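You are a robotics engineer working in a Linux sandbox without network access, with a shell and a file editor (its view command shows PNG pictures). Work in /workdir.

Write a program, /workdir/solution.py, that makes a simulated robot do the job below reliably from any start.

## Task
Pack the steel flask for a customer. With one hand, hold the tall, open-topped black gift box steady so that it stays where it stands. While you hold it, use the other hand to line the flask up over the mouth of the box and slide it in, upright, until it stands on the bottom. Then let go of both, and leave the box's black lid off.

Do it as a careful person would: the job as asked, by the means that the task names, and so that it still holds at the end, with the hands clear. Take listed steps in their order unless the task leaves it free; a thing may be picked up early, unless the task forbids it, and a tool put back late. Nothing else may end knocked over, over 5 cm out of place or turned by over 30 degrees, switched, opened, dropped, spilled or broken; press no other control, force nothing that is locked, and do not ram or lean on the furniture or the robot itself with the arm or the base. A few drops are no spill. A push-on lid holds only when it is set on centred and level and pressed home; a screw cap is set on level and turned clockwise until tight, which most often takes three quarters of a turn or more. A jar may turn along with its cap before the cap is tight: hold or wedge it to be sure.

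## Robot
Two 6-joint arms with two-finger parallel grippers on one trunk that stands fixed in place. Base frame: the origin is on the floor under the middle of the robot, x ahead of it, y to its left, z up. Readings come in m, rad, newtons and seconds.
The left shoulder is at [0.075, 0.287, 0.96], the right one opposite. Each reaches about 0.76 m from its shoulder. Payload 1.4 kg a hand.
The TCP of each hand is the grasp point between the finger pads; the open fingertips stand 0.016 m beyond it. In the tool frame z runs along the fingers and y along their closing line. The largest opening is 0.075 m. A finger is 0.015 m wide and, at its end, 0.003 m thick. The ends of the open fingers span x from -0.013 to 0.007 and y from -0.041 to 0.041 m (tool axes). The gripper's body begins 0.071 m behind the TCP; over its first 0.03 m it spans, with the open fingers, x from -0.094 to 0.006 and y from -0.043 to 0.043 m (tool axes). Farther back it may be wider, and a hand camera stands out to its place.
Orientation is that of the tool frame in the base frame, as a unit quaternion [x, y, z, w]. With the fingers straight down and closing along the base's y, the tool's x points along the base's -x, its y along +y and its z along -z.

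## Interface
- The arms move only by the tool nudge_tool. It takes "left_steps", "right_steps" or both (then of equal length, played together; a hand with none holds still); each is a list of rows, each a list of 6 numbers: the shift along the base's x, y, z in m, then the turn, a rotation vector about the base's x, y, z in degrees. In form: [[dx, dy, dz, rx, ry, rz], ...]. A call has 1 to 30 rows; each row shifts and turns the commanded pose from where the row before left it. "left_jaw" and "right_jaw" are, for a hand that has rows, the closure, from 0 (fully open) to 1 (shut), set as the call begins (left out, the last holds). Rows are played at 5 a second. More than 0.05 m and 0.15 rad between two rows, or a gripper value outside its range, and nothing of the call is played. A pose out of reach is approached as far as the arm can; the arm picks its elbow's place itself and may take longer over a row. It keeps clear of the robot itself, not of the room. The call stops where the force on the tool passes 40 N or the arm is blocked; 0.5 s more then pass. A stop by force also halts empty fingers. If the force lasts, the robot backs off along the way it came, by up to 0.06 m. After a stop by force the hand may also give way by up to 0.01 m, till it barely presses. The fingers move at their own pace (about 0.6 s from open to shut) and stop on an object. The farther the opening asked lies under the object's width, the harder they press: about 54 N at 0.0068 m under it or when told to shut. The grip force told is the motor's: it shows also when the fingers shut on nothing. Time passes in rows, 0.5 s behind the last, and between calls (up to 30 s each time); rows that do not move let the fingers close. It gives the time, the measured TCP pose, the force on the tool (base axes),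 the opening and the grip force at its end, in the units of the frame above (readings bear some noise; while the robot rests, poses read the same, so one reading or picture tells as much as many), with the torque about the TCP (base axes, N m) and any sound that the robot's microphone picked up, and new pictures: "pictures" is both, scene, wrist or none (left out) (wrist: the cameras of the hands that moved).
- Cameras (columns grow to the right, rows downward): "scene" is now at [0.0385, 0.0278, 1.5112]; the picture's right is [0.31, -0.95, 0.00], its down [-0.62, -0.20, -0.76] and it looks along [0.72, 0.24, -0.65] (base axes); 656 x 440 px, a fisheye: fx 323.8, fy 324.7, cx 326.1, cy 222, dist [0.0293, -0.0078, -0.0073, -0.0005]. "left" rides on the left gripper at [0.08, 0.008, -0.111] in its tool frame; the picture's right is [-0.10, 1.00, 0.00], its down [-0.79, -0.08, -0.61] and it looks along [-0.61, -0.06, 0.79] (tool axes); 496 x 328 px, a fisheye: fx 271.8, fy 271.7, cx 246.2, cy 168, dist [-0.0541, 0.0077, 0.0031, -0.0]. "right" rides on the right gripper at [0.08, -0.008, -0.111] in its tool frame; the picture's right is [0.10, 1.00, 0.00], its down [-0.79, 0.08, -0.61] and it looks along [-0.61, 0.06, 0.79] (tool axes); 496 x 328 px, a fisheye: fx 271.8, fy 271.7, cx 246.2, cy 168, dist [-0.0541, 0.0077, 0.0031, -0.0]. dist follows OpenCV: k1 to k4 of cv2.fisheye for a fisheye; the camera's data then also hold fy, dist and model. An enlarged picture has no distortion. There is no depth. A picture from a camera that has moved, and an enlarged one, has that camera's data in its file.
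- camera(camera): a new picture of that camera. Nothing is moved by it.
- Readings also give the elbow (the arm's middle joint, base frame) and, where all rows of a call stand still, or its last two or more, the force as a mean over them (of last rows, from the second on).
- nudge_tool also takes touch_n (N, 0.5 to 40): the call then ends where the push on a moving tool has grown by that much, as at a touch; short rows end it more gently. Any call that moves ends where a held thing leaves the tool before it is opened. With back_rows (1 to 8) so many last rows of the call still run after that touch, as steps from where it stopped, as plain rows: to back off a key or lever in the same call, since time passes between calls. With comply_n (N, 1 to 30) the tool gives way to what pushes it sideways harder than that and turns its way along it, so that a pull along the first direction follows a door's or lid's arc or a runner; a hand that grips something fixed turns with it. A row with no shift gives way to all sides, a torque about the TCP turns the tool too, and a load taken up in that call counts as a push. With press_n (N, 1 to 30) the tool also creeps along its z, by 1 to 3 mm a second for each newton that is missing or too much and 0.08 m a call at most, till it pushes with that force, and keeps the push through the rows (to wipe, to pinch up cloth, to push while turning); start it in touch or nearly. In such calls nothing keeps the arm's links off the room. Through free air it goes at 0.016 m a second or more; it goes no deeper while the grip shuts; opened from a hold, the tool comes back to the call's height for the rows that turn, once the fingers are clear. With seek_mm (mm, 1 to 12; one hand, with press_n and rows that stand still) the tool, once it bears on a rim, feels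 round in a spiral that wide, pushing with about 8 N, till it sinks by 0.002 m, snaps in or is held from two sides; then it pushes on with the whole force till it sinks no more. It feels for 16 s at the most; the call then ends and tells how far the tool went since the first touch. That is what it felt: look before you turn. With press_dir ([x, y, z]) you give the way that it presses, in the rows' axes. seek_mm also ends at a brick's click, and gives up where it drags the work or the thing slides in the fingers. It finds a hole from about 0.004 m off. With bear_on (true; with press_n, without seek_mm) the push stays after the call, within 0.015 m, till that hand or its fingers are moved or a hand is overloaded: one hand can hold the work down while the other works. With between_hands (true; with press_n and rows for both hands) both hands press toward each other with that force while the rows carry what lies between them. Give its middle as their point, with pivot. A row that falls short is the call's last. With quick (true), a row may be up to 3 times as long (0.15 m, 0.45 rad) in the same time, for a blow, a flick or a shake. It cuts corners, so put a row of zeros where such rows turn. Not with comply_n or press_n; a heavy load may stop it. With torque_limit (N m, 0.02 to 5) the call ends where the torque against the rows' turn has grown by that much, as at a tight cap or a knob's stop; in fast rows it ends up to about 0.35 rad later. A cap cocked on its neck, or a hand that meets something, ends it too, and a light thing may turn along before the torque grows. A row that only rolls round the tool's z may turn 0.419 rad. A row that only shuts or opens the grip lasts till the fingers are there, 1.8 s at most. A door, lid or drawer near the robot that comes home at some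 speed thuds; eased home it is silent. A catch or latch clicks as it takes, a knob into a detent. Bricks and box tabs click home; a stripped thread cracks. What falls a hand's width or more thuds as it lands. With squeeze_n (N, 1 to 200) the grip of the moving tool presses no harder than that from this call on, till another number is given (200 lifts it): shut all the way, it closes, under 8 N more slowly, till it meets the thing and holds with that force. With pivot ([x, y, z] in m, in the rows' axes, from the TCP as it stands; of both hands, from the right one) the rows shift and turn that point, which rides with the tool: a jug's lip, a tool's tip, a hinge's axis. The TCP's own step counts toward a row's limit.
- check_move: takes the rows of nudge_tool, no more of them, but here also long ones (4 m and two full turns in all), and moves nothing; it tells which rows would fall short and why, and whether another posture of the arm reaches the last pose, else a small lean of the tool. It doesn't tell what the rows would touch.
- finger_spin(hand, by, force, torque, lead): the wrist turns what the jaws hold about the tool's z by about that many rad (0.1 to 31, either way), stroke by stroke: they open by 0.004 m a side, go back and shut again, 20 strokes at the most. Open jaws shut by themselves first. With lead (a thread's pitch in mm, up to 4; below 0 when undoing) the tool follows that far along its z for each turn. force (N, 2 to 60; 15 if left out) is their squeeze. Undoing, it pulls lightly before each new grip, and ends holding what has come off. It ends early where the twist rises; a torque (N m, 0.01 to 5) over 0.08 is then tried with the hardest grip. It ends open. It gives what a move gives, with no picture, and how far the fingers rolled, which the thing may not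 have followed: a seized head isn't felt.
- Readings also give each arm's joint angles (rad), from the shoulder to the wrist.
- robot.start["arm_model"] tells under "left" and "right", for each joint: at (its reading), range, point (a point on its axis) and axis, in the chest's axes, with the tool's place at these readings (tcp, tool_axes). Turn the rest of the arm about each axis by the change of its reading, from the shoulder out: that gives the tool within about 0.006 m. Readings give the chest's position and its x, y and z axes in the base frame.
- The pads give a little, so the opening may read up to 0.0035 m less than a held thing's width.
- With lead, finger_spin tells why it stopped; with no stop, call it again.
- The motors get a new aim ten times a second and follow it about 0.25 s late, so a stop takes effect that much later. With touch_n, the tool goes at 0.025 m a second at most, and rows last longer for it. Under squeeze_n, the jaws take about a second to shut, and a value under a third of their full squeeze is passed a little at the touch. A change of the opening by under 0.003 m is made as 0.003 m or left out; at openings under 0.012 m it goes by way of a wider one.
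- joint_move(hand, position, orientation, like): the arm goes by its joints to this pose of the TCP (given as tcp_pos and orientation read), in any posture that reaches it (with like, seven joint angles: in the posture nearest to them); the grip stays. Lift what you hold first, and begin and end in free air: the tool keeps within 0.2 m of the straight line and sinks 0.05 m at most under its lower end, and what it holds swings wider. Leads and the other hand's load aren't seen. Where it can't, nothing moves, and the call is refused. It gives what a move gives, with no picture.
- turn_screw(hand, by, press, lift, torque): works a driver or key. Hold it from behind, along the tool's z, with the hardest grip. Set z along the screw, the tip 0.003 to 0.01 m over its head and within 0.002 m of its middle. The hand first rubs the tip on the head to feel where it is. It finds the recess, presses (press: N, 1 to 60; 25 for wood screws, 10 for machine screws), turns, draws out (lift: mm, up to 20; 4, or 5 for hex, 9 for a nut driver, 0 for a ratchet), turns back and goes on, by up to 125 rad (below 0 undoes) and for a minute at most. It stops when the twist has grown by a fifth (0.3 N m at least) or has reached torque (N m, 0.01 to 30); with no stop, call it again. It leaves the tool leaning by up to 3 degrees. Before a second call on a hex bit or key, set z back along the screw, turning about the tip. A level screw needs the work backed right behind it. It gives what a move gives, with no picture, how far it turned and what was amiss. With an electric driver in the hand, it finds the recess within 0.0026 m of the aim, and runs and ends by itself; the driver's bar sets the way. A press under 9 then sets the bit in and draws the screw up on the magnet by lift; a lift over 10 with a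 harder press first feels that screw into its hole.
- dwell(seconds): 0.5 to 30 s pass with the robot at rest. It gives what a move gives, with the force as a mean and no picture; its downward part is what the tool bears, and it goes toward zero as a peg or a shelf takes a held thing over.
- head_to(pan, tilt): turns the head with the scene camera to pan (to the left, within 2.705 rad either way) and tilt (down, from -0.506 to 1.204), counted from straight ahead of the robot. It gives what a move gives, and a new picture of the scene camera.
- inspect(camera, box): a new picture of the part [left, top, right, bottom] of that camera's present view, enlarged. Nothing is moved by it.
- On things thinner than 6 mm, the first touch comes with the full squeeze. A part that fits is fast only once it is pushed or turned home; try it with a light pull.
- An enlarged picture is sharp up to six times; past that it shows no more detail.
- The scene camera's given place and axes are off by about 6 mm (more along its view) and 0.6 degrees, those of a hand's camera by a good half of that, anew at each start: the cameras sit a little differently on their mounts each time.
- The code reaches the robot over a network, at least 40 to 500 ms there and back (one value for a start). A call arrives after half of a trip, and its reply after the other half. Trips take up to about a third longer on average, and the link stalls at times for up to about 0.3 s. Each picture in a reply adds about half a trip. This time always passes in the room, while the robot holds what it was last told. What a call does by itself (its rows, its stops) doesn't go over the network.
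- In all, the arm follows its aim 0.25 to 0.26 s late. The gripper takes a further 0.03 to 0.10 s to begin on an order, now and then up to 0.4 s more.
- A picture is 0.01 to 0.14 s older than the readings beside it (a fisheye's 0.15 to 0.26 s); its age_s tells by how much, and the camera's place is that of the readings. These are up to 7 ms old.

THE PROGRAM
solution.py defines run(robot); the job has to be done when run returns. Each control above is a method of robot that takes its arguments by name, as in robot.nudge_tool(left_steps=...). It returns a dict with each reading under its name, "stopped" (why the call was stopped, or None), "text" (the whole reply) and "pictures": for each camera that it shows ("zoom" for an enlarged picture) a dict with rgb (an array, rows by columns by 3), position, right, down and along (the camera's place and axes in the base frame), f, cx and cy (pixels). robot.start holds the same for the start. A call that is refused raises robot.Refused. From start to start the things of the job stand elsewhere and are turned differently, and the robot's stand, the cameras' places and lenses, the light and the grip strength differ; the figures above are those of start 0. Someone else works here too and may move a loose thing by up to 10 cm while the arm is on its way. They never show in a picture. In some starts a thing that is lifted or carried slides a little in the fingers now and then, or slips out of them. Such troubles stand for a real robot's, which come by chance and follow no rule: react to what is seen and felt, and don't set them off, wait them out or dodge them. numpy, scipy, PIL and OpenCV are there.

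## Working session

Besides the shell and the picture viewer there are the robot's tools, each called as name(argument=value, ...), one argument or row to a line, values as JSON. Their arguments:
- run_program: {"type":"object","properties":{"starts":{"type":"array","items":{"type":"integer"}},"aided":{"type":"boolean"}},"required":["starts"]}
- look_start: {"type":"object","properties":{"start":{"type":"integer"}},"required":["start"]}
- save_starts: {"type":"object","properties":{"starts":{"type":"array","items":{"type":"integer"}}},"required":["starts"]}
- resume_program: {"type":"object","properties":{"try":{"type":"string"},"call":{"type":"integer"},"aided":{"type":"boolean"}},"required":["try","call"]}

Start 0 reads:
t: 0.0
left_tcp_pos: [0.2592, 0.0837, 1.0044]
left_orientation: [0.0, 1.0, -0.004, 0.0]
left_force: [-0.3, 0.2, 0.2]
left_ft_torque: [-0.02, 0.01, -0.01]
left_width: 0.0749
left_grasp_force: 0.1
left_joint angles: [0.724, 0.204, 0.0, 1.503, 1.429, 1.564, 0.723]
left_elbow: [0.1148, 0.2509, 1.2188]
right_tcp_pos: [0.2781, -0.1841, 1.0043]
right_orientation: [0.001, 1.0, 0.003, 0.0]
right_force: [-0.2, -0.6, 0.5]
right_ft_torque: [-0.01, -0.01, 0.01]
right_width: 0.0749
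right_grasp_force: 0.0
right_joint angles: [0.412, 0.054, 0.0, 1.672, 1.412, 1.566, 0.415]
right_elbow: [0.0919, -0.286, 1.224]
chest position: [-0.0002, -0.0002, 0.96]
chest axes: [[1.0, 0.0003, 0.0], [-0.0003, 1.0, 0.0], [0.0, 0.0, 1.0]]
head pan, tilt: [0.318, 0.712]
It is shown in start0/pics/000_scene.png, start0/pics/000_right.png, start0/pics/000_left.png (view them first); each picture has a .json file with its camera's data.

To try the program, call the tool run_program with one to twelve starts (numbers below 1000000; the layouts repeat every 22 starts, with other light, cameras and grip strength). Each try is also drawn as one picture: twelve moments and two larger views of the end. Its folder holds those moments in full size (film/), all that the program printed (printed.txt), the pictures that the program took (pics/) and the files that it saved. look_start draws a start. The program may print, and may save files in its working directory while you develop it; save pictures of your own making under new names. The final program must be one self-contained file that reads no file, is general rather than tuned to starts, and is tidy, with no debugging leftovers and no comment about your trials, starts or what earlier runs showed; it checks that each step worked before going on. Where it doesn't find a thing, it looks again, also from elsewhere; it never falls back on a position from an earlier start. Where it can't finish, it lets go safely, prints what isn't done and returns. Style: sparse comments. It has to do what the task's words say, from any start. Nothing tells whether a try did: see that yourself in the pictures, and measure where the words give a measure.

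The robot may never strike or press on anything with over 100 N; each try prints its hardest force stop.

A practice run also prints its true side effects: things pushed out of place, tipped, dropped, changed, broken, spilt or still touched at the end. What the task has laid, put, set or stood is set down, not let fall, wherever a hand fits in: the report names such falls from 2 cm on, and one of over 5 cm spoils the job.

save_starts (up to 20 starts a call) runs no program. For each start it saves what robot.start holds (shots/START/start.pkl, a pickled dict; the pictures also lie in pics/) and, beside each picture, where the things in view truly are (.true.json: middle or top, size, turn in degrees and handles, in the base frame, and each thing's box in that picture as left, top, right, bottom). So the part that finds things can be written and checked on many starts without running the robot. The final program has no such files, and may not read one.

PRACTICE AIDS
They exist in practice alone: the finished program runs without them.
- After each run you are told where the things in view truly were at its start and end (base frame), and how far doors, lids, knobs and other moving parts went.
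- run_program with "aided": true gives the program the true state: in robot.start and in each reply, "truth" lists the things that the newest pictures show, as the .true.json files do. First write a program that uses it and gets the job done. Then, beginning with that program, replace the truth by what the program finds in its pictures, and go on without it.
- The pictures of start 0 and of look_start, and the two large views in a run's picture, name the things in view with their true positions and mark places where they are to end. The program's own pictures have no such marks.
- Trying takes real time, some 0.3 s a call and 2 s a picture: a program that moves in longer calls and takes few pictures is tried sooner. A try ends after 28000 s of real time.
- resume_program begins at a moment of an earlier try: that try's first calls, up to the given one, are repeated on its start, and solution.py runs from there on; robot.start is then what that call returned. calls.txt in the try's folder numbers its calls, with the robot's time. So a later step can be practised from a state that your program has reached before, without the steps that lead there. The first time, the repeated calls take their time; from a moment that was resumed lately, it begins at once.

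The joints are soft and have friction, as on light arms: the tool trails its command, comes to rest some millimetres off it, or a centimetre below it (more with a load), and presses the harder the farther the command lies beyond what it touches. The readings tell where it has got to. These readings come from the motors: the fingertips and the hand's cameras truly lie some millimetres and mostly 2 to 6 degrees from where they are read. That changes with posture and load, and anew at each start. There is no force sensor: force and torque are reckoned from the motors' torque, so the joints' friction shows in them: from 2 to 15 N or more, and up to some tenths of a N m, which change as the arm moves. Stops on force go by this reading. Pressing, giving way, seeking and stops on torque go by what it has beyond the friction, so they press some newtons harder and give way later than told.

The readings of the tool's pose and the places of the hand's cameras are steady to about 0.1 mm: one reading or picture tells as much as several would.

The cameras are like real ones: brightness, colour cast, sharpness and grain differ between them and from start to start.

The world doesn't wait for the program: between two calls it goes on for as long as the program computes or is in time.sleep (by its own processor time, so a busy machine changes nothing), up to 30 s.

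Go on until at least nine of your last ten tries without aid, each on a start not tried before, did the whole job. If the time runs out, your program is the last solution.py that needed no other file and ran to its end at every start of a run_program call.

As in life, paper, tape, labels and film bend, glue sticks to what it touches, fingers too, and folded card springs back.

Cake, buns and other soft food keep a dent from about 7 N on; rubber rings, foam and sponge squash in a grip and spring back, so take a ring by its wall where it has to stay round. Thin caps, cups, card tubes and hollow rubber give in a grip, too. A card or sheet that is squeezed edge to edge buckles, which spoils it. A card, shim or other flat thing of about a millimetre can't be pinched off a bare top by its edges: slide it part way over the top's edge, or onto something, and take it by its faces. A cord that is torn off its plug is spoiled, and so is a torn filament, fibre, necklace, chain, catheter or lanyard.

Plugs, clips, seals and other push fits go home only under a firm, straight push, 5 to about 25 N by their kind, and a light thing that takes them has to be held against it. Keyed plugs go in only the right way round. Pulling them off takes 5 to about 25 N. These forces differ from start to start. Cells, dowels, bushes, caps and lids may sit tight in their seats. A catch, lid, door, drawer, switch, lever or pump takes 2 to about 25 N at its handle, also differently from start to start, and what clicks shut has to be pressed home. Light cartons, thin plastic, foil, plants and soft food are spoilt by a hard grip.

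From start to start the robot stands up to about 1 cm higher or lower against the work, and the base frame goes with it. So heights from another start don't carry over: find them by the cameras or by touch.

```bash
cd /workdir; ls -laR . | head -50; cat start0/pics/*.json
```

```text
.:
total 16
drwxr-xr-x  4 agent agent 4096 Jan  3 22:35 .
drwxr-xr-x 22 root  root  4096 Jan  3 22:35 ..
drwxr-xr-x  2 agent agent 4096 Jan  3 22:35 pics
drwxr-xr-x  3 agent agent 4096 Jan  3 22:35 start0

./pics:
total 8
drwxr-xr-x 2 agent agent 4096 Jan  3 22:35 .
drwxr-xr-x 4 agent agent 4096 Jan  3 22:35 ..

./start0:
total 12
drwxr-xr-x 3 agent agent 4096 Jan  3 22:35 .
drwxr-xr-x 4 agent agent 4096 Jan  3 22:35 ..
drwxr-xr-x 2 agent agent 4096 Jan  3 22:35 pics

./start0/pics:
total 944
drwxr-xr-x 2 agent agent   4096 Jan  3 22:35 .
drwxr-xr-x 3 agent agent   4096 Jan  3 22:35 ..
-rw-r--r-- 1 agent agent    272 Jan  1  1970 000_left.json
-rw-r--r-- 1 agent agent 228500 Jan  1  1970 000_left.png
-rw-r--r-- 1 agent agent    272 Jan  1  1970 000_right.json
-rw-r--r-- 1 agent agent 237990 Jan  1  1970 000_right.png
-rw-r--r-- 1 agent agent    273 Jan  1  1970 000_scene.json
-rw-r--r-- 1 agent agent 472133 Jan  1  1970 000_scene.png
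{"position": [0.179, 0.0943, 1.1149], "right": [0.0972, 0.9952, -0.0076], "down": [0.7878, -0.0723, 0.6117], "along": [0.6081, -0.0654, -0.7911], "f": 271.8, "cx": 246.2, "cy": 168.0, "fy": 271.7, "dist": [-0.0541, 0.0077, 0.0031, -0.0], "model": "fisheye", "age_s": 0.19}{"position": [0.1982, -0.1933, 1.1158], "right": [-0.0963, 0.9954, 0.0075], "down": [0.7875, 0.0715, 0.6122], "along": [0.6088, 0.0648, -0.7907], "f": 271.8, "cx": 246.2, "cy": 168.0, "fy": 271.7, "dist": [-0.0541, 0.0077, 0.0031, -0.0], "model": "fisheye", "age_s": 0.22}{"position": [0.0385, 0.0278, 1.5112], "right": [0.3122, -0.95, 0.0], "down": [-0.6209, -0.2041, -0.7568], "along": [0.719, 0.2363, -0.6536], "f": 323.8, "cx": 326.1, "cy": 222.0, "fy": 324.7, "dist": [0.0293, -0.0078, -0.0073, -0.0005], "model": "fisheye", "age_s": 0.174}
```

View /workdir/start0/pics/000_scene.png

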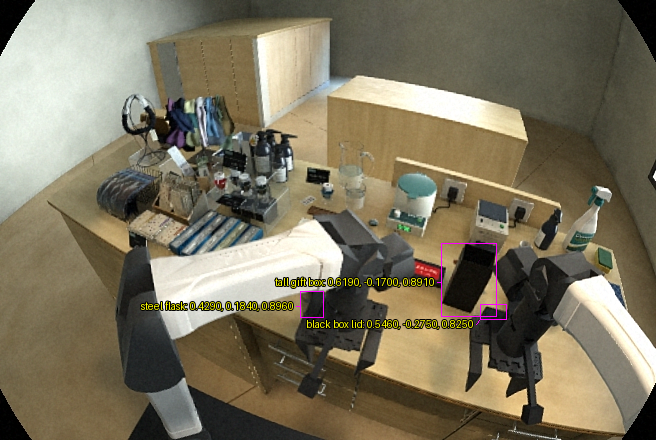

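View /workdir/start0/pics/000_right.png

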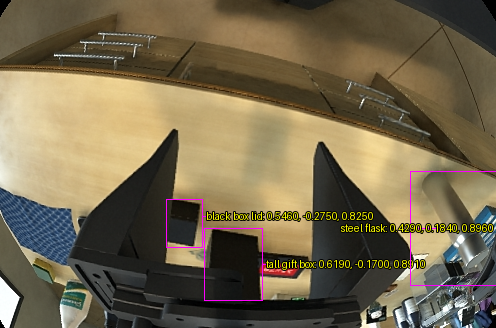

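View /workdir/start0/pics/000_left.png

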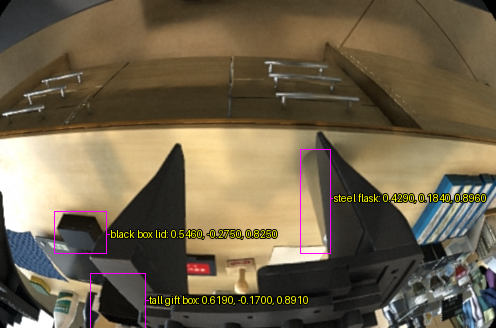

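save_starts(
  starts=[0,1,2,3,4,5,6,7,8,9,10,11,12,13,14,15,16,17,18,19],
)

```text
shots/0: start.pkl, pics/000_scene.true.json, pics/000_right.true.json, pics/000_left.true.json
shots/1: start.pkl, pics/000_scene.true.json, pics/000_right.true.json, pics/000_left.true.json
shots/2: start.pkl, pics/000_scene.true.json, pics/000_right.true.json, pics/000_left.true.json
shots/3: start.pkl, pics/000_scene.true.json, pics/000_right.true.json, pics/000_left.true.json
shots/4: start.pkl, pics/000_scene.true.json, pics/000_right.true.json, pics/000_left.true.json
shots/5: start.pkl, pics/000_scene.true.json, pics/000_right.true.json, pics/000_left.true.json
shots/6: start.pkl, pics/000_scene.true.json, pics/000_right.true.json, pics/000_left.true.json
shots/7: start.pkl, pics/000_scene.true.json, pics/000_right.true.json, pics/000_left.true.json
shots/8: start.pkl, pics/000_scene.true.json, pics/000_right.true.json, pics/000_left.true.json
shots/9: start.pkl, pics/000_scene.true.json, pics/000_right.true.json, pics/000_left.true.json
shots/10: start.pkl, pics/000_scene.true.json, pics/000_right.true.json, pics/000_left.true.json
shots/11: start.pkl, pics/000_scene.true.json, pics/000_right.true.json, pics/000_left.true.json
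shots/12: start.pkl, pics/000_scene.true.json, pics/000_right.true.json, pics/000_left.true.json
shots/13: start.pkl, pics/000_scene.true.json, pics/000_right.true.json, pics/000_left.true.json
shots/14: start.pkl, pics/000_scene.true.json, pics/000_right.true.json, pics/000_left.true.json
shots/15: start.pkl, pics/000_scene.true.json, pics/000_right.true.json, pics/000_left.true.json
shots/16: start.pkl, pics/000_scene.true.json, pics/000_right.true.json, pics/000_left.true.json
shots/17: start.pkl, pics/000_scene.true.json, pics/000_right.true.json, pics/000_left.true.json
shots/18: start.pkl, pics/000_scene.true.json, pics/000_right.true.json, pics/000_left.true.json
shots/19: start.pkl, pics/000_scene.true.json, pics/000_right.true.json, pics/000_left.true.json
```

save_starts(
  starts=[20,21],
)

```text
shots/20: start.pkl, pics/000_scene.true.json, pics/000_right.true.json, pics/000_left.true.json
shots/21: start.pkl, pics/000_scene.true.json, pics/000_right.true.json, pics/000_left.true.json
```

```bash
cd /workdir; cat shots/0/pics/000_scene.true.json; echo; cat shots/0/pics/000_left.true.json; echo; python3 -c "
import pickle
s=pickle.load(open('shots/0/start.pkl','rb'))
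for k,v in s.items():
    if k=='pictures':
        for c,p in v.items(): print(c,{a:(b if a!='rgb' else b.shape) for a,b in p.items()})
    else: print(k,repr(v))
"; nproc; free -g; python3 -c "import cv2,scipy,numpy;print(cv2.__version__,scipy.__version__,numpy.__version__)"; pip list 2>/dev/null
```

```text
{"time_s": 0.0, "things": [{"name": "tall gift box", "centre": [0.619, -0.17, 0.891], "size": [0.085, 0.064, 0.176], "yaw": -99.0, "tilt": 0, "foot_top_z": [0.803, 0.979], "box": [441, 243, 496, 316]}, {"name": "steel flask", "centre": [0.429, 0.184, 0.896], "size": [0.052, 0.052, 0.186], "yaw": -168.0, "tilt": 0, "foot_top_z": [0.803, 0.989], "box": [300, 291, 323, 317]}, {"name": "tall gift box inside", "top": [0.619, -0.17, 0.805], "size": [0.076, 0.056], "yaw": -99.0}, {"name": "black box lid", "centre": [0.546, -0.275, 0.825], "size": [0.086, 0.065, 0.043], "yaw": -97.0, "tilt": 0, "foot_top_z": [0.803, 0.846], "box": [480, 304, 506, 319]}]}
{"time_s": 0.0, "things": [{"name": "tall gift box", "centre": [0.619, -0.17, 0.891], "size": [0.085, 0.064, 0.176], "yaw": -99.0, "tilt": 0, "foot_top_z": [0.803, 0.979], "box": [90, 273, 145, 329]}, {"name": "steel flask", "centre": [0.429, 0.184, 0.896], "size": [0.052, 0.052, 0.186], "yaw": -168.0, "tilt": 0, "foot_top_z": [0.803, 0.989], "box": [300, 149, 330, 253]}, {"name": "tall gift box inside", "top": [0.619, -0.17, 0.805], "size": [0.076, 0.056], "yaw": -99.0}, {"name": "black box lid", "centre": [0.546, -0.275, 0.825], "size": [0.086, 0.065, 0.043], "yaw": -97.0, "tilt": 0, "foot_top_z": [0.803, 0.846], "box": [54, 211, 106, 253]}]}
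stopped None
text 't: 0.0\nleft_tcp_pos: [0.2592, 0.0837, 1.0044]\nleft_orientation: [0.0, 1.0, -0.004, 0.0]\nleft_force: [-0.3, 0.2, 0.2]\nleft_ft_torque: [-0.02, 0.01, -0.01]\nleft_width: 0.0749\nleft_grasp_force: 0.1\nleft_joint angles: [0.724, 0.204, 0.0, 1.503, 1.429, 1.564, 0.723]\nleft_elbow: [0.1148, 0.2509, 1.2188]\nright_tcp_pos: [0.2781, -0.1841, 1.0043]\nright_orientation: [0.001, 1.0, 0.003, 0.0]\nright_force: [-0.2, -0.6, 0.5]\nright_ft_torque: [-0.01, -0.01, 0.01]\nright_width: 0.0749\nright_grasp_force: 0.0\nright_joint angles: [0.412, 0.054, 0.0, 1.672, 1.412, 1.566, 0.415]\nright_elbow: [0.0919, -0.286, 1.224]\nchest position: [-0.0002, -0.0002, 0.96]\nchest axes: [[1.0, 0.0003, 0.0], [-0.0003, 1.0, 0.0], [0.0, 0.0, 1.0]]\nhead pan, tilt: [0.318, 0.712]'
t 0.0
left_tcp_pos [0.2592, 0.0837, 1.0044]
left_orientation [0.0, 1.0, -0.004, 0.0]
left_force [-0.3, 0.2, 0.2]
left_ft_torque [-0.02, 0.01, -0.01]
left_width 0.0749
left_grasp_force 0.1
left_joint angles [0.724, 0.204, 0.0, 1.503, 1.429, 1.564, 0.723]
left_elbow [0.1148, 0.2509, 1.2188]
right_tcp_pos [0.2781, -0.1841, 1.0043]
right_orientation [0.001, 1.0, 0.003, 0.0]
right_force [-0.2, -0.6, 0.5]
right_ft_torque [-0.01, -0.01, 0.01]
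right_width 0.0749
right_grasp_force 0.0
right_joint angles [0.412, 0.054, 0.0, 1.672, 1.412, 1.566, 0.415]
right_elbow [0.0919, -0.286, 1.224]
chest position [-0.0002, -0.0002, 0.96]
chest axes [[1.0, 0.0003, 0.0], [-0.0003, 1.0, 0.0], [0.0, 0.0, 1.0]]
head pan, tilt [0.318, 0.712]
scene {'position': array([0.0385, 0.0278, 1.5112]), 'right': array([ 0.3122, -0.95  ,  0.    ]), 'down': array([-0.6209, -0.2041, -0.7568]), 'along': array([ 0.719 ,  0.2363, -0.6536]), 'f': 323.8, 'cx': 326.1, 'cy': 222.0, 'fy': 324.7, 'dist': array([ 0.0293, -0.0078, -0.0073, -0.0005]), 'model': 'fisheye', 'age_s': 0.174, 'rgb': (440, 656, 3)}
right {'position': array([ 0.1982, -0.1933,  1.1158]), 'right': array([-0.0963,  0.9954,  0.0075]), 'down': array([0.7875, 0.0715, 0.6122]), 'along': array([ 0.6088,  0.0648, -0.7907]), 'f': 271.8, 'cx': 246.2, 'cy': 168.0, 'fy': 271.7, 'dist': array([-0.0541,  0.0077,  0.0031, -0.    ]), 'model': 'fisheye', 'age_s': 0.22, 'rgb': (328, 496, 3)}
left {'position': array([0.179 , 0.0943, 1.1149]), 'right': array([ 0.0972,  0.9952, -0.0076]), 'down': array([ 0.7878, -0.0723,  0.6117]), 'along': array([ 0.6081, -0.0654, -0.7911]), 'f': 271.8, 'cx': 246.2, 'cy': 168.0, 'fy': 271.7, 'dist': array([-0.0541,  0.0077,  0.0031, -0.    ]), 'model': 'fisheye', 'age_s': 0.19, 'rgb': (328, 496, 3)}
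arm_model {'left': {'at': [0.72396, 0.20403, 0.0, 1.5022, 1.42977, 1.56416, 0.72292], 'range': [[-2.58309, 3.01942], [-1.53589, 2.05949], [0.0, 0.0], [0.03491, 3.05433], [-1.53589, 1.53589], [0.03491, 3.10669], [-2.05949, 2.05949]], 'point': [[0.06, 0.3, -0.0409], [0.075, 0.2867, 0.0], [0.075, 0.2867, 0.0], [0.1151, 0.2513, 0.2585], [0.303, 0.0851, 0.2849], [0.3329, 0.0587, 0.2111], [0.3033, 0.0846, 0.1756]], 'axis': [[0.0, 0.0, -1.0], [0.6624, 0.7492, 0.0], [0.0, 0.0, 0.0], [0.6624, 0.7492, 0.0], [0.6624, 0.7492, 0.0], [0.7492, -0.6623, 0.0056], [0.0003, 0.0087, 1.0]], 'slides': [False, False, False, False, False, False, False], 'tcp': [0.2593, 0.0835, 0.0446], 'tool_axes': [[-1.0, 0.0011, 0.0003], [0.0011, 1.0, -0.0087], [-0.0003, -0.0087, -1.0]]}, 'right': {'at': [0.4119, 0.0548, 0.0, 1.6729, 1.4111, 1.56486, 0.41486], 'range': [[-2.58309, 3.01942], [-1.53589, 2.05949], [0.0, 0.0], [0.03491, 3.05433], [-1.53589, 1.53589], [0.03491, 3.10669], [-2.05949, 2.05949]], 'point': [[0.06, -0.3, -0.0409], [0.0783, -0.292, 0.0], [0.0783, -0.292, 0.0], [0.0916, -0.2862, 0.2636], [0.3219, -0.1855, 0.2846], [0.3583, -0.1697, 0.2107], [0.3221, -0.1852, 0.1753]], 'axis': [[0.0, 0.0, 1.0], [-0.4004, 0.9163, 0.0], [0.0, 0.0, 0.0], [-0.4004, 0.9163, 0.0], [-0.4004, 0.9163, 0.0], [-0.9163, -0.4004, -0.0028], [0.0002, 0.0065, -1.0]], 'slides': [False, False, False, False, False, False, False], 'tcp': [0.2781, -0.1843, 0.0443], 'tool_axes': [[-1.0, 0.0028, -0.0002], [0.0028, 1.0, 0.0065], [0.0002, 0.0065, -1.0]]}}
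2
               total        used        free      shared  buff/cache   available
Mem:               3           0           3           0           0           3
Swap:              0           0           0
4.12.0 1.16.1 2.3.5
```

```bash
cd /workdir; cat > lib_dev.py <<'E'
import json,pickle,glob,numpy as np
def truth(s):
    d={}
    for f in glob.glob(f'/workdir/shots/{s}/pics/*.true.json'):
        for t in json.load(open(f))['things']: d[t['name']]=t
    return d
def start(s): return pickle.load(open(f'/workdir/shots/{s}/start.pkl','rb'))
E
python3 -c "
from lib_dev import *
for s in range(22):
    d=truth(s); st=start(s)
    print(s, 'L',st['left_tcp_pos'],'R',st['right_tcp_pos'],st['head pan, tilt'],st['chest position'], st['pictures']['scene']['position'])
    for k,t in d.items(): print('     ',k,t.get('centre',t.get('top')),t['size'],t['yaw'],t.get('tilt'),t.get('foot_top_z'))
"
python3 -c "
from lib_dev import *
from PIL import Image
for k in range(4):
    W=Image.new('RGB',(656*2,440*3))
    for i in range(6):
        s=k*6+i
        if s<22: W.paste(Image.fromarray(start(s)['pictures']['scene']['rgb']),(656*(i%2),440*(i//2)))
    W.save(f'pics/sheet{k}.png')
"
```

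```text
0 L [0.2592, 0.0837, 1.0044] R [0.2781, -0.1841, 1.0043] [0.318, 0.712] [-0.0002, -0.0002, 0.96] [0.0385 0.0278 1.5112]
      tall gift box [0.619, -0.17, 0.891] [0.085, 0.064, 0.176] -99.0 0 [0.803, 0.979]
      steel flask [0.429, 0.184, 0.896] [0.052, 0.052, 0.186] -168.0 0 [0.803, 0.989]
      tall gift box inside [0.619, -0.17, 0.805] [0.076, 0.056] -99.0 None None
      black box lid [0.546, -0.275, 0.825] [0.086, 0.065, 0.043] -97.0 0 [0.803, 0.846]
1 L [0.2864, 0.1715, 1.0025] R [0.2661, -0.0563, 1.0032] [0.073, 0.553] [-0.0, 0.0001, 0.9599] [0.0484 0.007  1.5259]
      tall gift box [0.566, 0.037, 0.89] [0.085, 0.064, 0.176] 52.0 0 [0.802, 0.978]
      steel flask [0.523, 0.228, 0.895] [0.052, 0.052, 0.186] -114.0 0 [0.802, 0.988]
      tall gift box inside [0.566, 0.037, 0.804] [0.076, 0.056] 52.0 None None
      black box lid [0.592, -0.159, 0.823] [0.086, 0.065, 0.043] -84.0 0 [0.802, 0.845]
      souvenir stamp [0.667, 0.185, 0.841] [0.062, 0.03, 0.078] -74.0 0 [0.802, 0.88]
      writing board [0.664, 0.306, 0.803] [0.121, 0.136, 0.002] -88.0 0 [0.802, 0.804]Traceback (most recent call last):
  File "<string>", line 6, in <module>
    for k,t in d.items(): print('     ',k,t.get('centre',t.get('top')),t['size'],t['yaw'],t.get('tilt'),t.get('foot_top_z'))
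                                                                       ~^^^^^^^^
KeyError: 'size'
```

```bash
cd /workdir; 
python3 -c "
from lib_dev import *
for s in range(22):
    d=truth(s); st=start(s)
    print(s, 'L',st['left_tcp_pos'],'R',st['right_tcp_pos'],st['head pan, tilt'],st['chest position'], st['pictures']['scene']['position'])
    for k,t in d.items():
        if k in ('tall gift box','steel flask','black box lid'): print('     ',k,t.get('centre',t.get('top')),t.get('size'),t.get('yaw'),t.get('tilt'),t.get('foot_top_z'))
    print('      other',[(k,t.get('centre',t.get('top'))) for k,t in d.items() if 'box' not in k and 'flask' not in k])
"

```

```text
0 L [0.2592, 0.0837, 1.0044] R [0.2781, -0.1841, 1.0043] [0.318, 0.712] [-0.0002, -0.0002, 0.96] [0.0385 0.0278 1.5112]
      tall gift box [0.619, -0.17, 0.891] [0.085, 0.064, 0.176] -99.0 0 [0.803, 0.979]
      steel flask [0.429, 0.184, 0.896] [0.052, 0.052, 0.186] -168.0 0 [0.803, 0.989]
      black box lid [0.546, -0.275, 0.825] [0.086, 0.065, 0.043] -97.0 0 [0.803, 0.846]
      other []
1 L [0.2864, 0.1715, 1.0025] R [0.2661, -0.0563, 1.0032] [0.073, 0.553] [-0.0, 0.0001, 0.9599] [0.0484 0.007  1.5259]
      tall gift box [0.566, 0.037, 0.89] [0.085, 0.064, 0.176] 52.0 0 [0.802, 0.978]
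      steel flask [0.523, 0.228, 0.895] [0.052, 0.052, 0.186] -114.0 0 [0.802, 0.988]
      black box lid [0.592, -0.159, 0.823] [0.086, 0.065, 0.043] -84.0 0 [0.802, 0.845]
      other [('souvenir stamp', [0.667, 0.185, 0.841]), ('writing board', [0.664, 0.306, 0.803]), ('ink pad lid', [0.68, 0.076, 0.817])]
2 L [0.2688, 0.0497, 1.0196] R [0.3259, -0.222, 0.9993] [0.246, 1.134] [-0.0, 0.0001, 0.9602] [0.0153 0.0154 1.4787]
      tall gift box [0.408, -0.16, 0.886] [0.085, 0.064, 0.176] 70.0 0 [0.798, 0.974]
      steel flask [0.382, 0.002, 0.891] [0.052, 0.052, 0.186] -180.0 0 [0.798, 0.984]
      black box lid [0.503, -0.231, 0.82] [0.086, 0.065, 0.043] -90.0 0 [0.798, 0.841]
      other [('souvenir stamp', [0.613, 0.104, 0.837]), ('ink pad lid', [0.615, -0.006, 0.813]), ('parcel scale', [0.668, -0.346, 0.807]), ('ink pad', [0.618, -0.006, 0.804]), ('coin', [0.703, -0.091, 0.799])]
3 L [0.2908, 0.1597, 0.9961] R [0.2711, -0.4501, 0.9924] [-0.136, 0.892] [-0.0001, -0.0001, 0.9599] [ 0.0329 -0.0108  1.496 ]
      tall gift box [0.5, -0.054, 0.883] [0.085, 0.064, 0.176] -18.0 0 [0.795, 0.971]
      steel flask [0.452, 0.195, 0.888] [0.052, 0.052, 0.186] 144.0 0 [0.795, 0.981]
      other [('souvenir stamp', [0.684, 0.172, 0.834])]
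4 L [0.3036, 0.1401, 0.9928] R [0.3118, -0.1187, 0.994] [-0.194, 0.878] [-0.0, -0.0, 0.9599] [ 0.033  -0.0156  1.4973]
      tall gift box [0.586, 0.007, 0.88] [0.085, 0.064, 0.176] -139.0 0 [0.792, 0.968]
      steel flask [0.388, 0.106, 0.885] [0.052, 0.052, 0.186] 136.0 0 [0.792, 0.978]
      black box lid [0.596, -0.174, 0.813] [0.086, 0.065, 0.043] -85.0 0 [0.792, 0.835]
      other [('souvenir stamp', [0.676, 0.17, 0.831]), ('ink pad lid', [0.688, 0.06, 0.807]), ('ink pad', [0.691, 0.06, 0.798]), ('writing board', [0.676, 0.29, 0.793])]
5 L [0.2915, 0.1639, 1.0016] R [0.3091, -0.1283, 1.002] [-0.197, 0.679] [-0.0003, 0.0, 0.96] [ 0.0425 -0.0177  1.5142]
      tall gift box [0.506, -0.036, 0.889] [0.085, 0.064, 0.176] -110.0 0 [0.801, 0.977]
      steel flask [0.514, 0.16, 0.894] [0.052, 0.052, 0.186] -174.0 0 [0.801, 0.987]
      black box lid [0.537, -0.249, 0.822] [0.086, 0.065, 0.043] -87.0 0 [0.801, 0.844]
      other [('souvenir stamp', [0.628, 0.092, 0.84]), ('ink pad lid', [0.636, -0.018, 0.816]), ('writing board', [0.628, 0.358, 0.802]), ('ink pad', [0.639, -0.017, 0.807]), ('glass pen', [0.452, 0.504, 0.83])]
6 L [0.2582, 0.0912, 1.0004] R [0.289, -0.1667, 1.0011] [0.414, 0.906] [0.0, -0.0, 0.96] [0.0261 0.0316 1.4949]
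      tall gift box [0.503, -0.049, 0.887] [0.085, 0.064, 0.176] 80.0 0 [0.799, 0.975]
      steel flask [0.475, 0.052, 0.892] [0.052, 0.052, 0.186] -72.0 0 [0.799, 0.985]
      black box lid [0.639, -0.235, 0.821] [0.086, 0.065, 0.043] -95.0 0 [0.799, 0.842]
      other []
7 L [0.3034, 0.1411, 1.0] R [0.3063, -0.1416, 1.0019] [0.356, 1.15] [-0.0001, 0.0001, 0.9599] [0.0121 0.0216 1.4777]
      tall gift box [0.501, -0.045, 0.885] [0.085, 0.064, 0.176] -178.0 0 [0.797, 0.973]
      steel flask [0.574, 0.059, 0.89] [0.052, 0.052, 0.186] 142.0 0 [0.797, 0.983]
      black box lid [0.493, -0.286, 0.819] [0.086, 0.065, 0.043] -97.0 0 [0.797, 0.84]
      other [('ink pad lid', [0.632, -0.077, 0.812]), ('ink pad', [0.635, -0.077, 0.803]), ('souvenir stamp', [0.643, 0.033, 0.836]), ('writing board', [0.668, 0.151, 0.798]), ('glass pen', [0.543, 0.469, 0.826]), ('parcel scale tare button', [0.551, -0.465, 0.816])]
8 L [0.2951, 0.1583, 1.0001] R [0.2614, -0.0799, 0.9995] [0.66, 1.201] [0.0, -0.0, 0.96] [-1.0000e-04  3.5500e-02  1.4747e+00]
      tall gift box [0.446, 0.008, 0.887] [0.085, 0.064, 0.176] 165.0 0 [0.799, 0.975]
      steel flask [0.454, 0.196, 0.892] [0.052, 0.052, 0.186] -68.0 0 [0.799, 0.985]
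      black box lid [0.55, -0.219, 0.82] [0.086, 0.065, 0.043] -83.0 0 [0.799, 0.842]
      other [('souvenir stamp', [0.62, 0.127, 0.838]), ('writing board', [0.604, 0.392, 0.8]), ('ink pad lid', [0.635, 0.018, 0.814]), ('ink pad', [0.638, 0.018, 0.805]), ('glass pen', [0.419, 0.527, 0.828])]
9 L [0.3063, 0.132, 0.9968] R [0.2502, -0.4769, 0.9948] [-0.44, 1.087] [0.0, -0.0, 0.96] [ 0.0144 -0.0284  1.4818]
      tall gift box [0.422, -0.143, 0.883] [0.085, 0.064, 0.176] -120.0 0 [0.795, 0.971]
      steel flask [0.452, 0.191, 0.888] [0.052, 0.052, 0.186] -25.0 0 [0.795, 0.981]
      black box lid [0.507, -0.25, 0.817] [0.086, 0.065, 0.043] -94.0 0 [0.795, 0.838]
      other [('parcel scale tare button', [0.575, -0.425, 0.815]), ('souvenir stamp', [0.639, 0.077, 0.834]), ('writing board', [0.657, 0.196, 0.796]), ('ink pad lid', [0.634, -0.033, 0.811]), ('ink pad', [0.637, -0.033, 0.801])]
10 L [0.2941, 0.159, 1.0063] R [0.3052, -0.1346, 1.0058] [0.305, 1.112] [0.0, 0.0002, 0.96] [0.0158 0.0195 1.4801]
      tall gift box [0.405, -0.056, 0.893] [0.085, 0.064, 0.176] -40.0 0 [0.805, 0.981]
      steel flask [0.421, 0.213, 0.898] [0.052, 0.052, 0.186] 69.0 0 [0.805, 0.991]
      black box lid [0.555, -0.271, 0.827] [0.086, 0.065, 0.043] -88.0 0 [0.805, 0.848]
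      other [('ink pad lid', [0.659, -0.042, 0.82]), ('souvenir stamp', [0.652, 0.068, 0.844]), ('writing board', [0.657, 0.333, 0.806]), ('ink pad', [0.662, -0.042, 0.811]), ('glass pen', [0.484, 0.482, 0.834])]
11 L [0.2603, 0.085, 0.9961] R [0.3048, -0.1368, 0.9957] [-0.4, 0.826] [0.0001, -0.0, 0.9599] [ 0.0318 -0.0329  1.5003]
      tall gift box [0.451, -0.044, 0.883] [0.085, 0.064, 0.176] 0.0 0 [0.795, 0.971]
      steel flask [0.568, 0.065, 0.888] [0.052, 0.052, 0.186] -85.0 0 [0.795, 0.981]
      black box lid [0.537, -0.28, 0.816] [0.086, 0.065, 0.043] -91.0 0 [0.795, 0.838]
      other [('ink pad lid', [0.653, -0.058, 0.81]), ('ink pad', [0.656, -0.058, 0.801]), ('souvenir stamp', [0.653, 0.052, 0.834])]
12 L [0.2695, 0.0473, 0.9941] R [0.2007, -0.5213, 0.9923] [-0.18, 1.108] [0.0001, 0.0001, 0.9601] [ 0.0182 -0.0117  1.4804]
      tall gift box [0.411, -0.296, 0.881] [0.085, 0.064, 0.176] 177.0 0 [0.793, 0.969]
      steel flask [0.528, 0.136, 0.886] [0.052, 0.052, 0.186] -83.0 0 [0.793, 0.979]
      black box lid [0.539, -0.341, 0.814] [0.086, 0.065, 0.043] -95.0 0 [0.793, 0.836]
      other []
13 L [0.3155, 0.1133, 0.9945] R [0.306, -0.1292, 0.9933] [0.506, 1.049] [0.0, 0.0, 0.9602] [0.0147 0.0337 1.4844]
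      tall gift box [0.494, -0.066, 0.881] [0.085, 0.064, 0.176] 64.0 0 [0.793, 0.969]
      steel flask [0.335, 0.12, 0.886] [0.052, 0.052, 0.186] 36.0 0 [0.793, 0.979]
      black box lid [0.508, -0.255, 0.814] [0.086, 0.065, 0.043] -90.0 0 [0.793, 0.836]
      other [('souvenir stamp', [0.62, 0.079, 0.832]), ('writing board', [0.638, 0.344, 0.794]), ('ink pad lid', [0.622, -0.031, 0.808]), ('ink pad', [0.625, -0.031, 0.799]), ('parcel scale tare button', [0.585, -0.426, 0.812])]
14 L [0.3075, 0.127, 1.0084] R [0.2632, -0.4592, 1.0064] [-0.199, 1.201] [0.0001, -0.0001, 0.9601] [ 0.0109 -0.0115  1.4747]
      tall gift box [0.421, -0.07, 0.895] [0.085, 0.064, 0.176] -124.0 0 [0.807, 0.983]
      steel flask [0.386, 0.156, 0.9] [0.052, 0.052, 0.186] 4.0 0 [0.807, 0.993]
      black box lid [0.5, -0.278, 0.828] [0.086, 0.065, 0.043] -92.0 0 [0.807, 0.85]
      other [('parcel scale tare button', [0.573, -0.451, 0.826]), ('souvenir stamp', [0.622, 0.053, 0.846]), ('writing board', [0.646, 0.317, 0.808]), ('ink pad lid', [0.62, -0.057, 0.822]), ('ink pad', [0.623, -0.058, 0.813]), ('glass pen', [0.485, 0.479, 0.836]), ('parcel scale', [0.661, -0.399, 0.816])]
15 L [0.2607, 0.077, 0.9985] R [0.3251, -0.2227, 0.9982] [-0.353, 1.201] [0.0001, -0.0, 0.96] [ 0.0084 -0.02    1.4748]
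      tall gift box [0.336, -0.153, 0.885] [0.085, 0.064, 0.176] -7.0 0 [0.797, 0.973]
      steel flask [0.43, 0.125, 0.89] [0.052, 0.052, 0.186] 1.0 0 [0.797, 0.983]
      black box lid [0.488, -0.284, 0.818] [0.086, 0.065, 0.043] -97.0 0 [0.797, 0.84]
      other [('ink pad lid', [0.626, -0.073, 0.812]), ('ink pad', [0.629, -0.074, 0.803]), ('parcel scale', [0.638, -0.417, 0.806]), ('souvenir stamp', [0.637, 0.036, 0.836]), ('coin', [0.711, -0.199, 0.798])]
16 L [0.2658, 0.0686, 1.0106] R [0.3369, -0.2626, 1.0102] [-0.005, 0.785] [-0.0001, -0.0, 0.9602] [ 3.9400e-02 -4.0000e-04  1.5048e+00]
      tall gift box [0.46, -0.183, 0.897] [0.085, 0.064, 0.176] 51.0 0 [0.809, 0.985]
      steel flask [0.371, 0.136, 0.902] [0.052, 0.052, 0.186] 75.0 0 [0.809, 0.995]
      black box lid [0.582, -0.23, 0.831] [0.086, 0.065, 0.043] -86.0 0 [0.809, 0.852]
      other [('souvenir stamp', [0.668, 0.112, 0.848])]
17 L [0.2823, 0.1799, 1.0074] R [0.2862, -0.4255, 1.0042] [0.63, 0.963] [0.0001, 0.0001, 0.96] [0.0148 0.0443 1.4906]
      tall gift box [0.425, 0.007, 0.894] [0.085, 0.064, 0.176] -135.0 0 [0.806, 0.982]
      steel flask [0.487, 0.215, 0.899] [0.052, 0.052, 0.186] 109.0 0 [0.806, 0.992]
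      black box lid [0.583, -0.212, 0.828] [0.086, 0.065, 0.043] -88.0 0 [0.806, 0.849]
      other [('souvenir stamp', [0.684, 0.126, 0.845])]
18 L [0.2655, 0.0588, 0.9986] R [0.2433, -0.4794, 1.0204] [-0.459, 0.941] [0.0001, 0.0001, 0.9599] [ 0.0227 -0.034   1.4922]
      tall gift box [0.349, -0.128, 0.885] [0.085, 0.064, 0.176] 12.0 0 [0.797, 0.973]
      steel flask [0.493, 0.134, 0.89] [0.052, 0.052, 0.186] -141.0 0 [0.797, 0.983]
      black box lid [0.54, -0.247, 0.818] [0.086, 0.065, 0.043] -85.0 0 [0.797, 0.84]
      other [('souvenir stamp', [0.619, 0.097, 0.836]), ('ink pad lid', [0.631, -0.013, 0.812]), ('ink pad', [0.634, -0.012, 0.803]), ('writing board', [0.618, 0.217, 0.798])]
19 L [0.2582, 0.094, 0.9976] R [0.2882, -0.168, 0.9972] [-0.227, 1.201] [0.0001, -0.0001, 0.9602] [ 0.0105 -0.0131  1.4747]
      tall gift box [0.369, -0.088, 0.885] [0.085, 0.064, 0.176] -11.0 0 [0.797, 0.973]
      steel flask [0.535, 0.119, 0.89] [0.052, 0.052, 0.186] 99.0 0 [0.797, 0.983]
      black box lid [0.526, -0.275, 0.818] [0.086, 0.065, 0.043] -94.0 0 [0.797, 0.84]
      other [('ink pad lid', [0.655, -0.059, 0.812]), ('ink pad', [0.658, -0.059, 0.803]), ('souvenir stamp', [0.66, 0.051, 0.836])]
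20 L [0.2903, 0.1678, 1.0084] R [0.2656, -0.4571, 1.0059] [-0.298, 1.042] [0.0001, 0.0001, 0.96] [ 0.0209 -0.0206  1.4849]
      tall gift box [0.373, -0.108, 0.895] [0.085, 0.064, 0.176] -124.0 0 [0.807, 0.983]
      steel flask [0.402, 0.244, 0.9] [0.052, 0.052, 0.186] 16.0 0 [0.807, 0.993]
      black box lid [0.532, -0.232, 0.829] [0.086, 0.065, 0.043] -84.0 0 [0.807, 0.85]
      other [('souvenir stamp', [0.604, 0.113, 0.846]), ('writing board', [0.59, 0.378, 0.808]), ('glass pen', [0.405, 0.56, 0.837]), ('ink pad lid', [0.619, 0.004, 0.823]), ('ink pad', [0.622, 0.004, 0.813])]
21 L [0.3224, 0.2296, 1.0029] R [0.2986, -0.3997, 1.0008] [0.185, 0.829] [-0.0, -0.0001, 0.9601] [0.0358 0.0153 1.5012]
      tall gift box [0.55, 0.072, 0.89] [0.085, 0.064, 0.176] -137.0 0 [0.802, 0.978]
      steel flask [0.453, 0.305, 0.895] [0.052, 0.052, 0.186] 109.0 0 [0.802, 0.988]
      black box lid [0.574, -0.179, 0.824] [0.086, 0.065, 0.043] -85.0 0 [0.802, 0.845]
      other [('souvenir stamp', [0.653, 0.165, 0.841]), ('writing board', [0.643, 0.43, 0.803]), ('glass pen', [0.462, 0.57, 0.831]), ('ink pad lid', [0.665, 0.056, 0.817]), ('ink pad', [0.668, 0.056, 0.808])]
```

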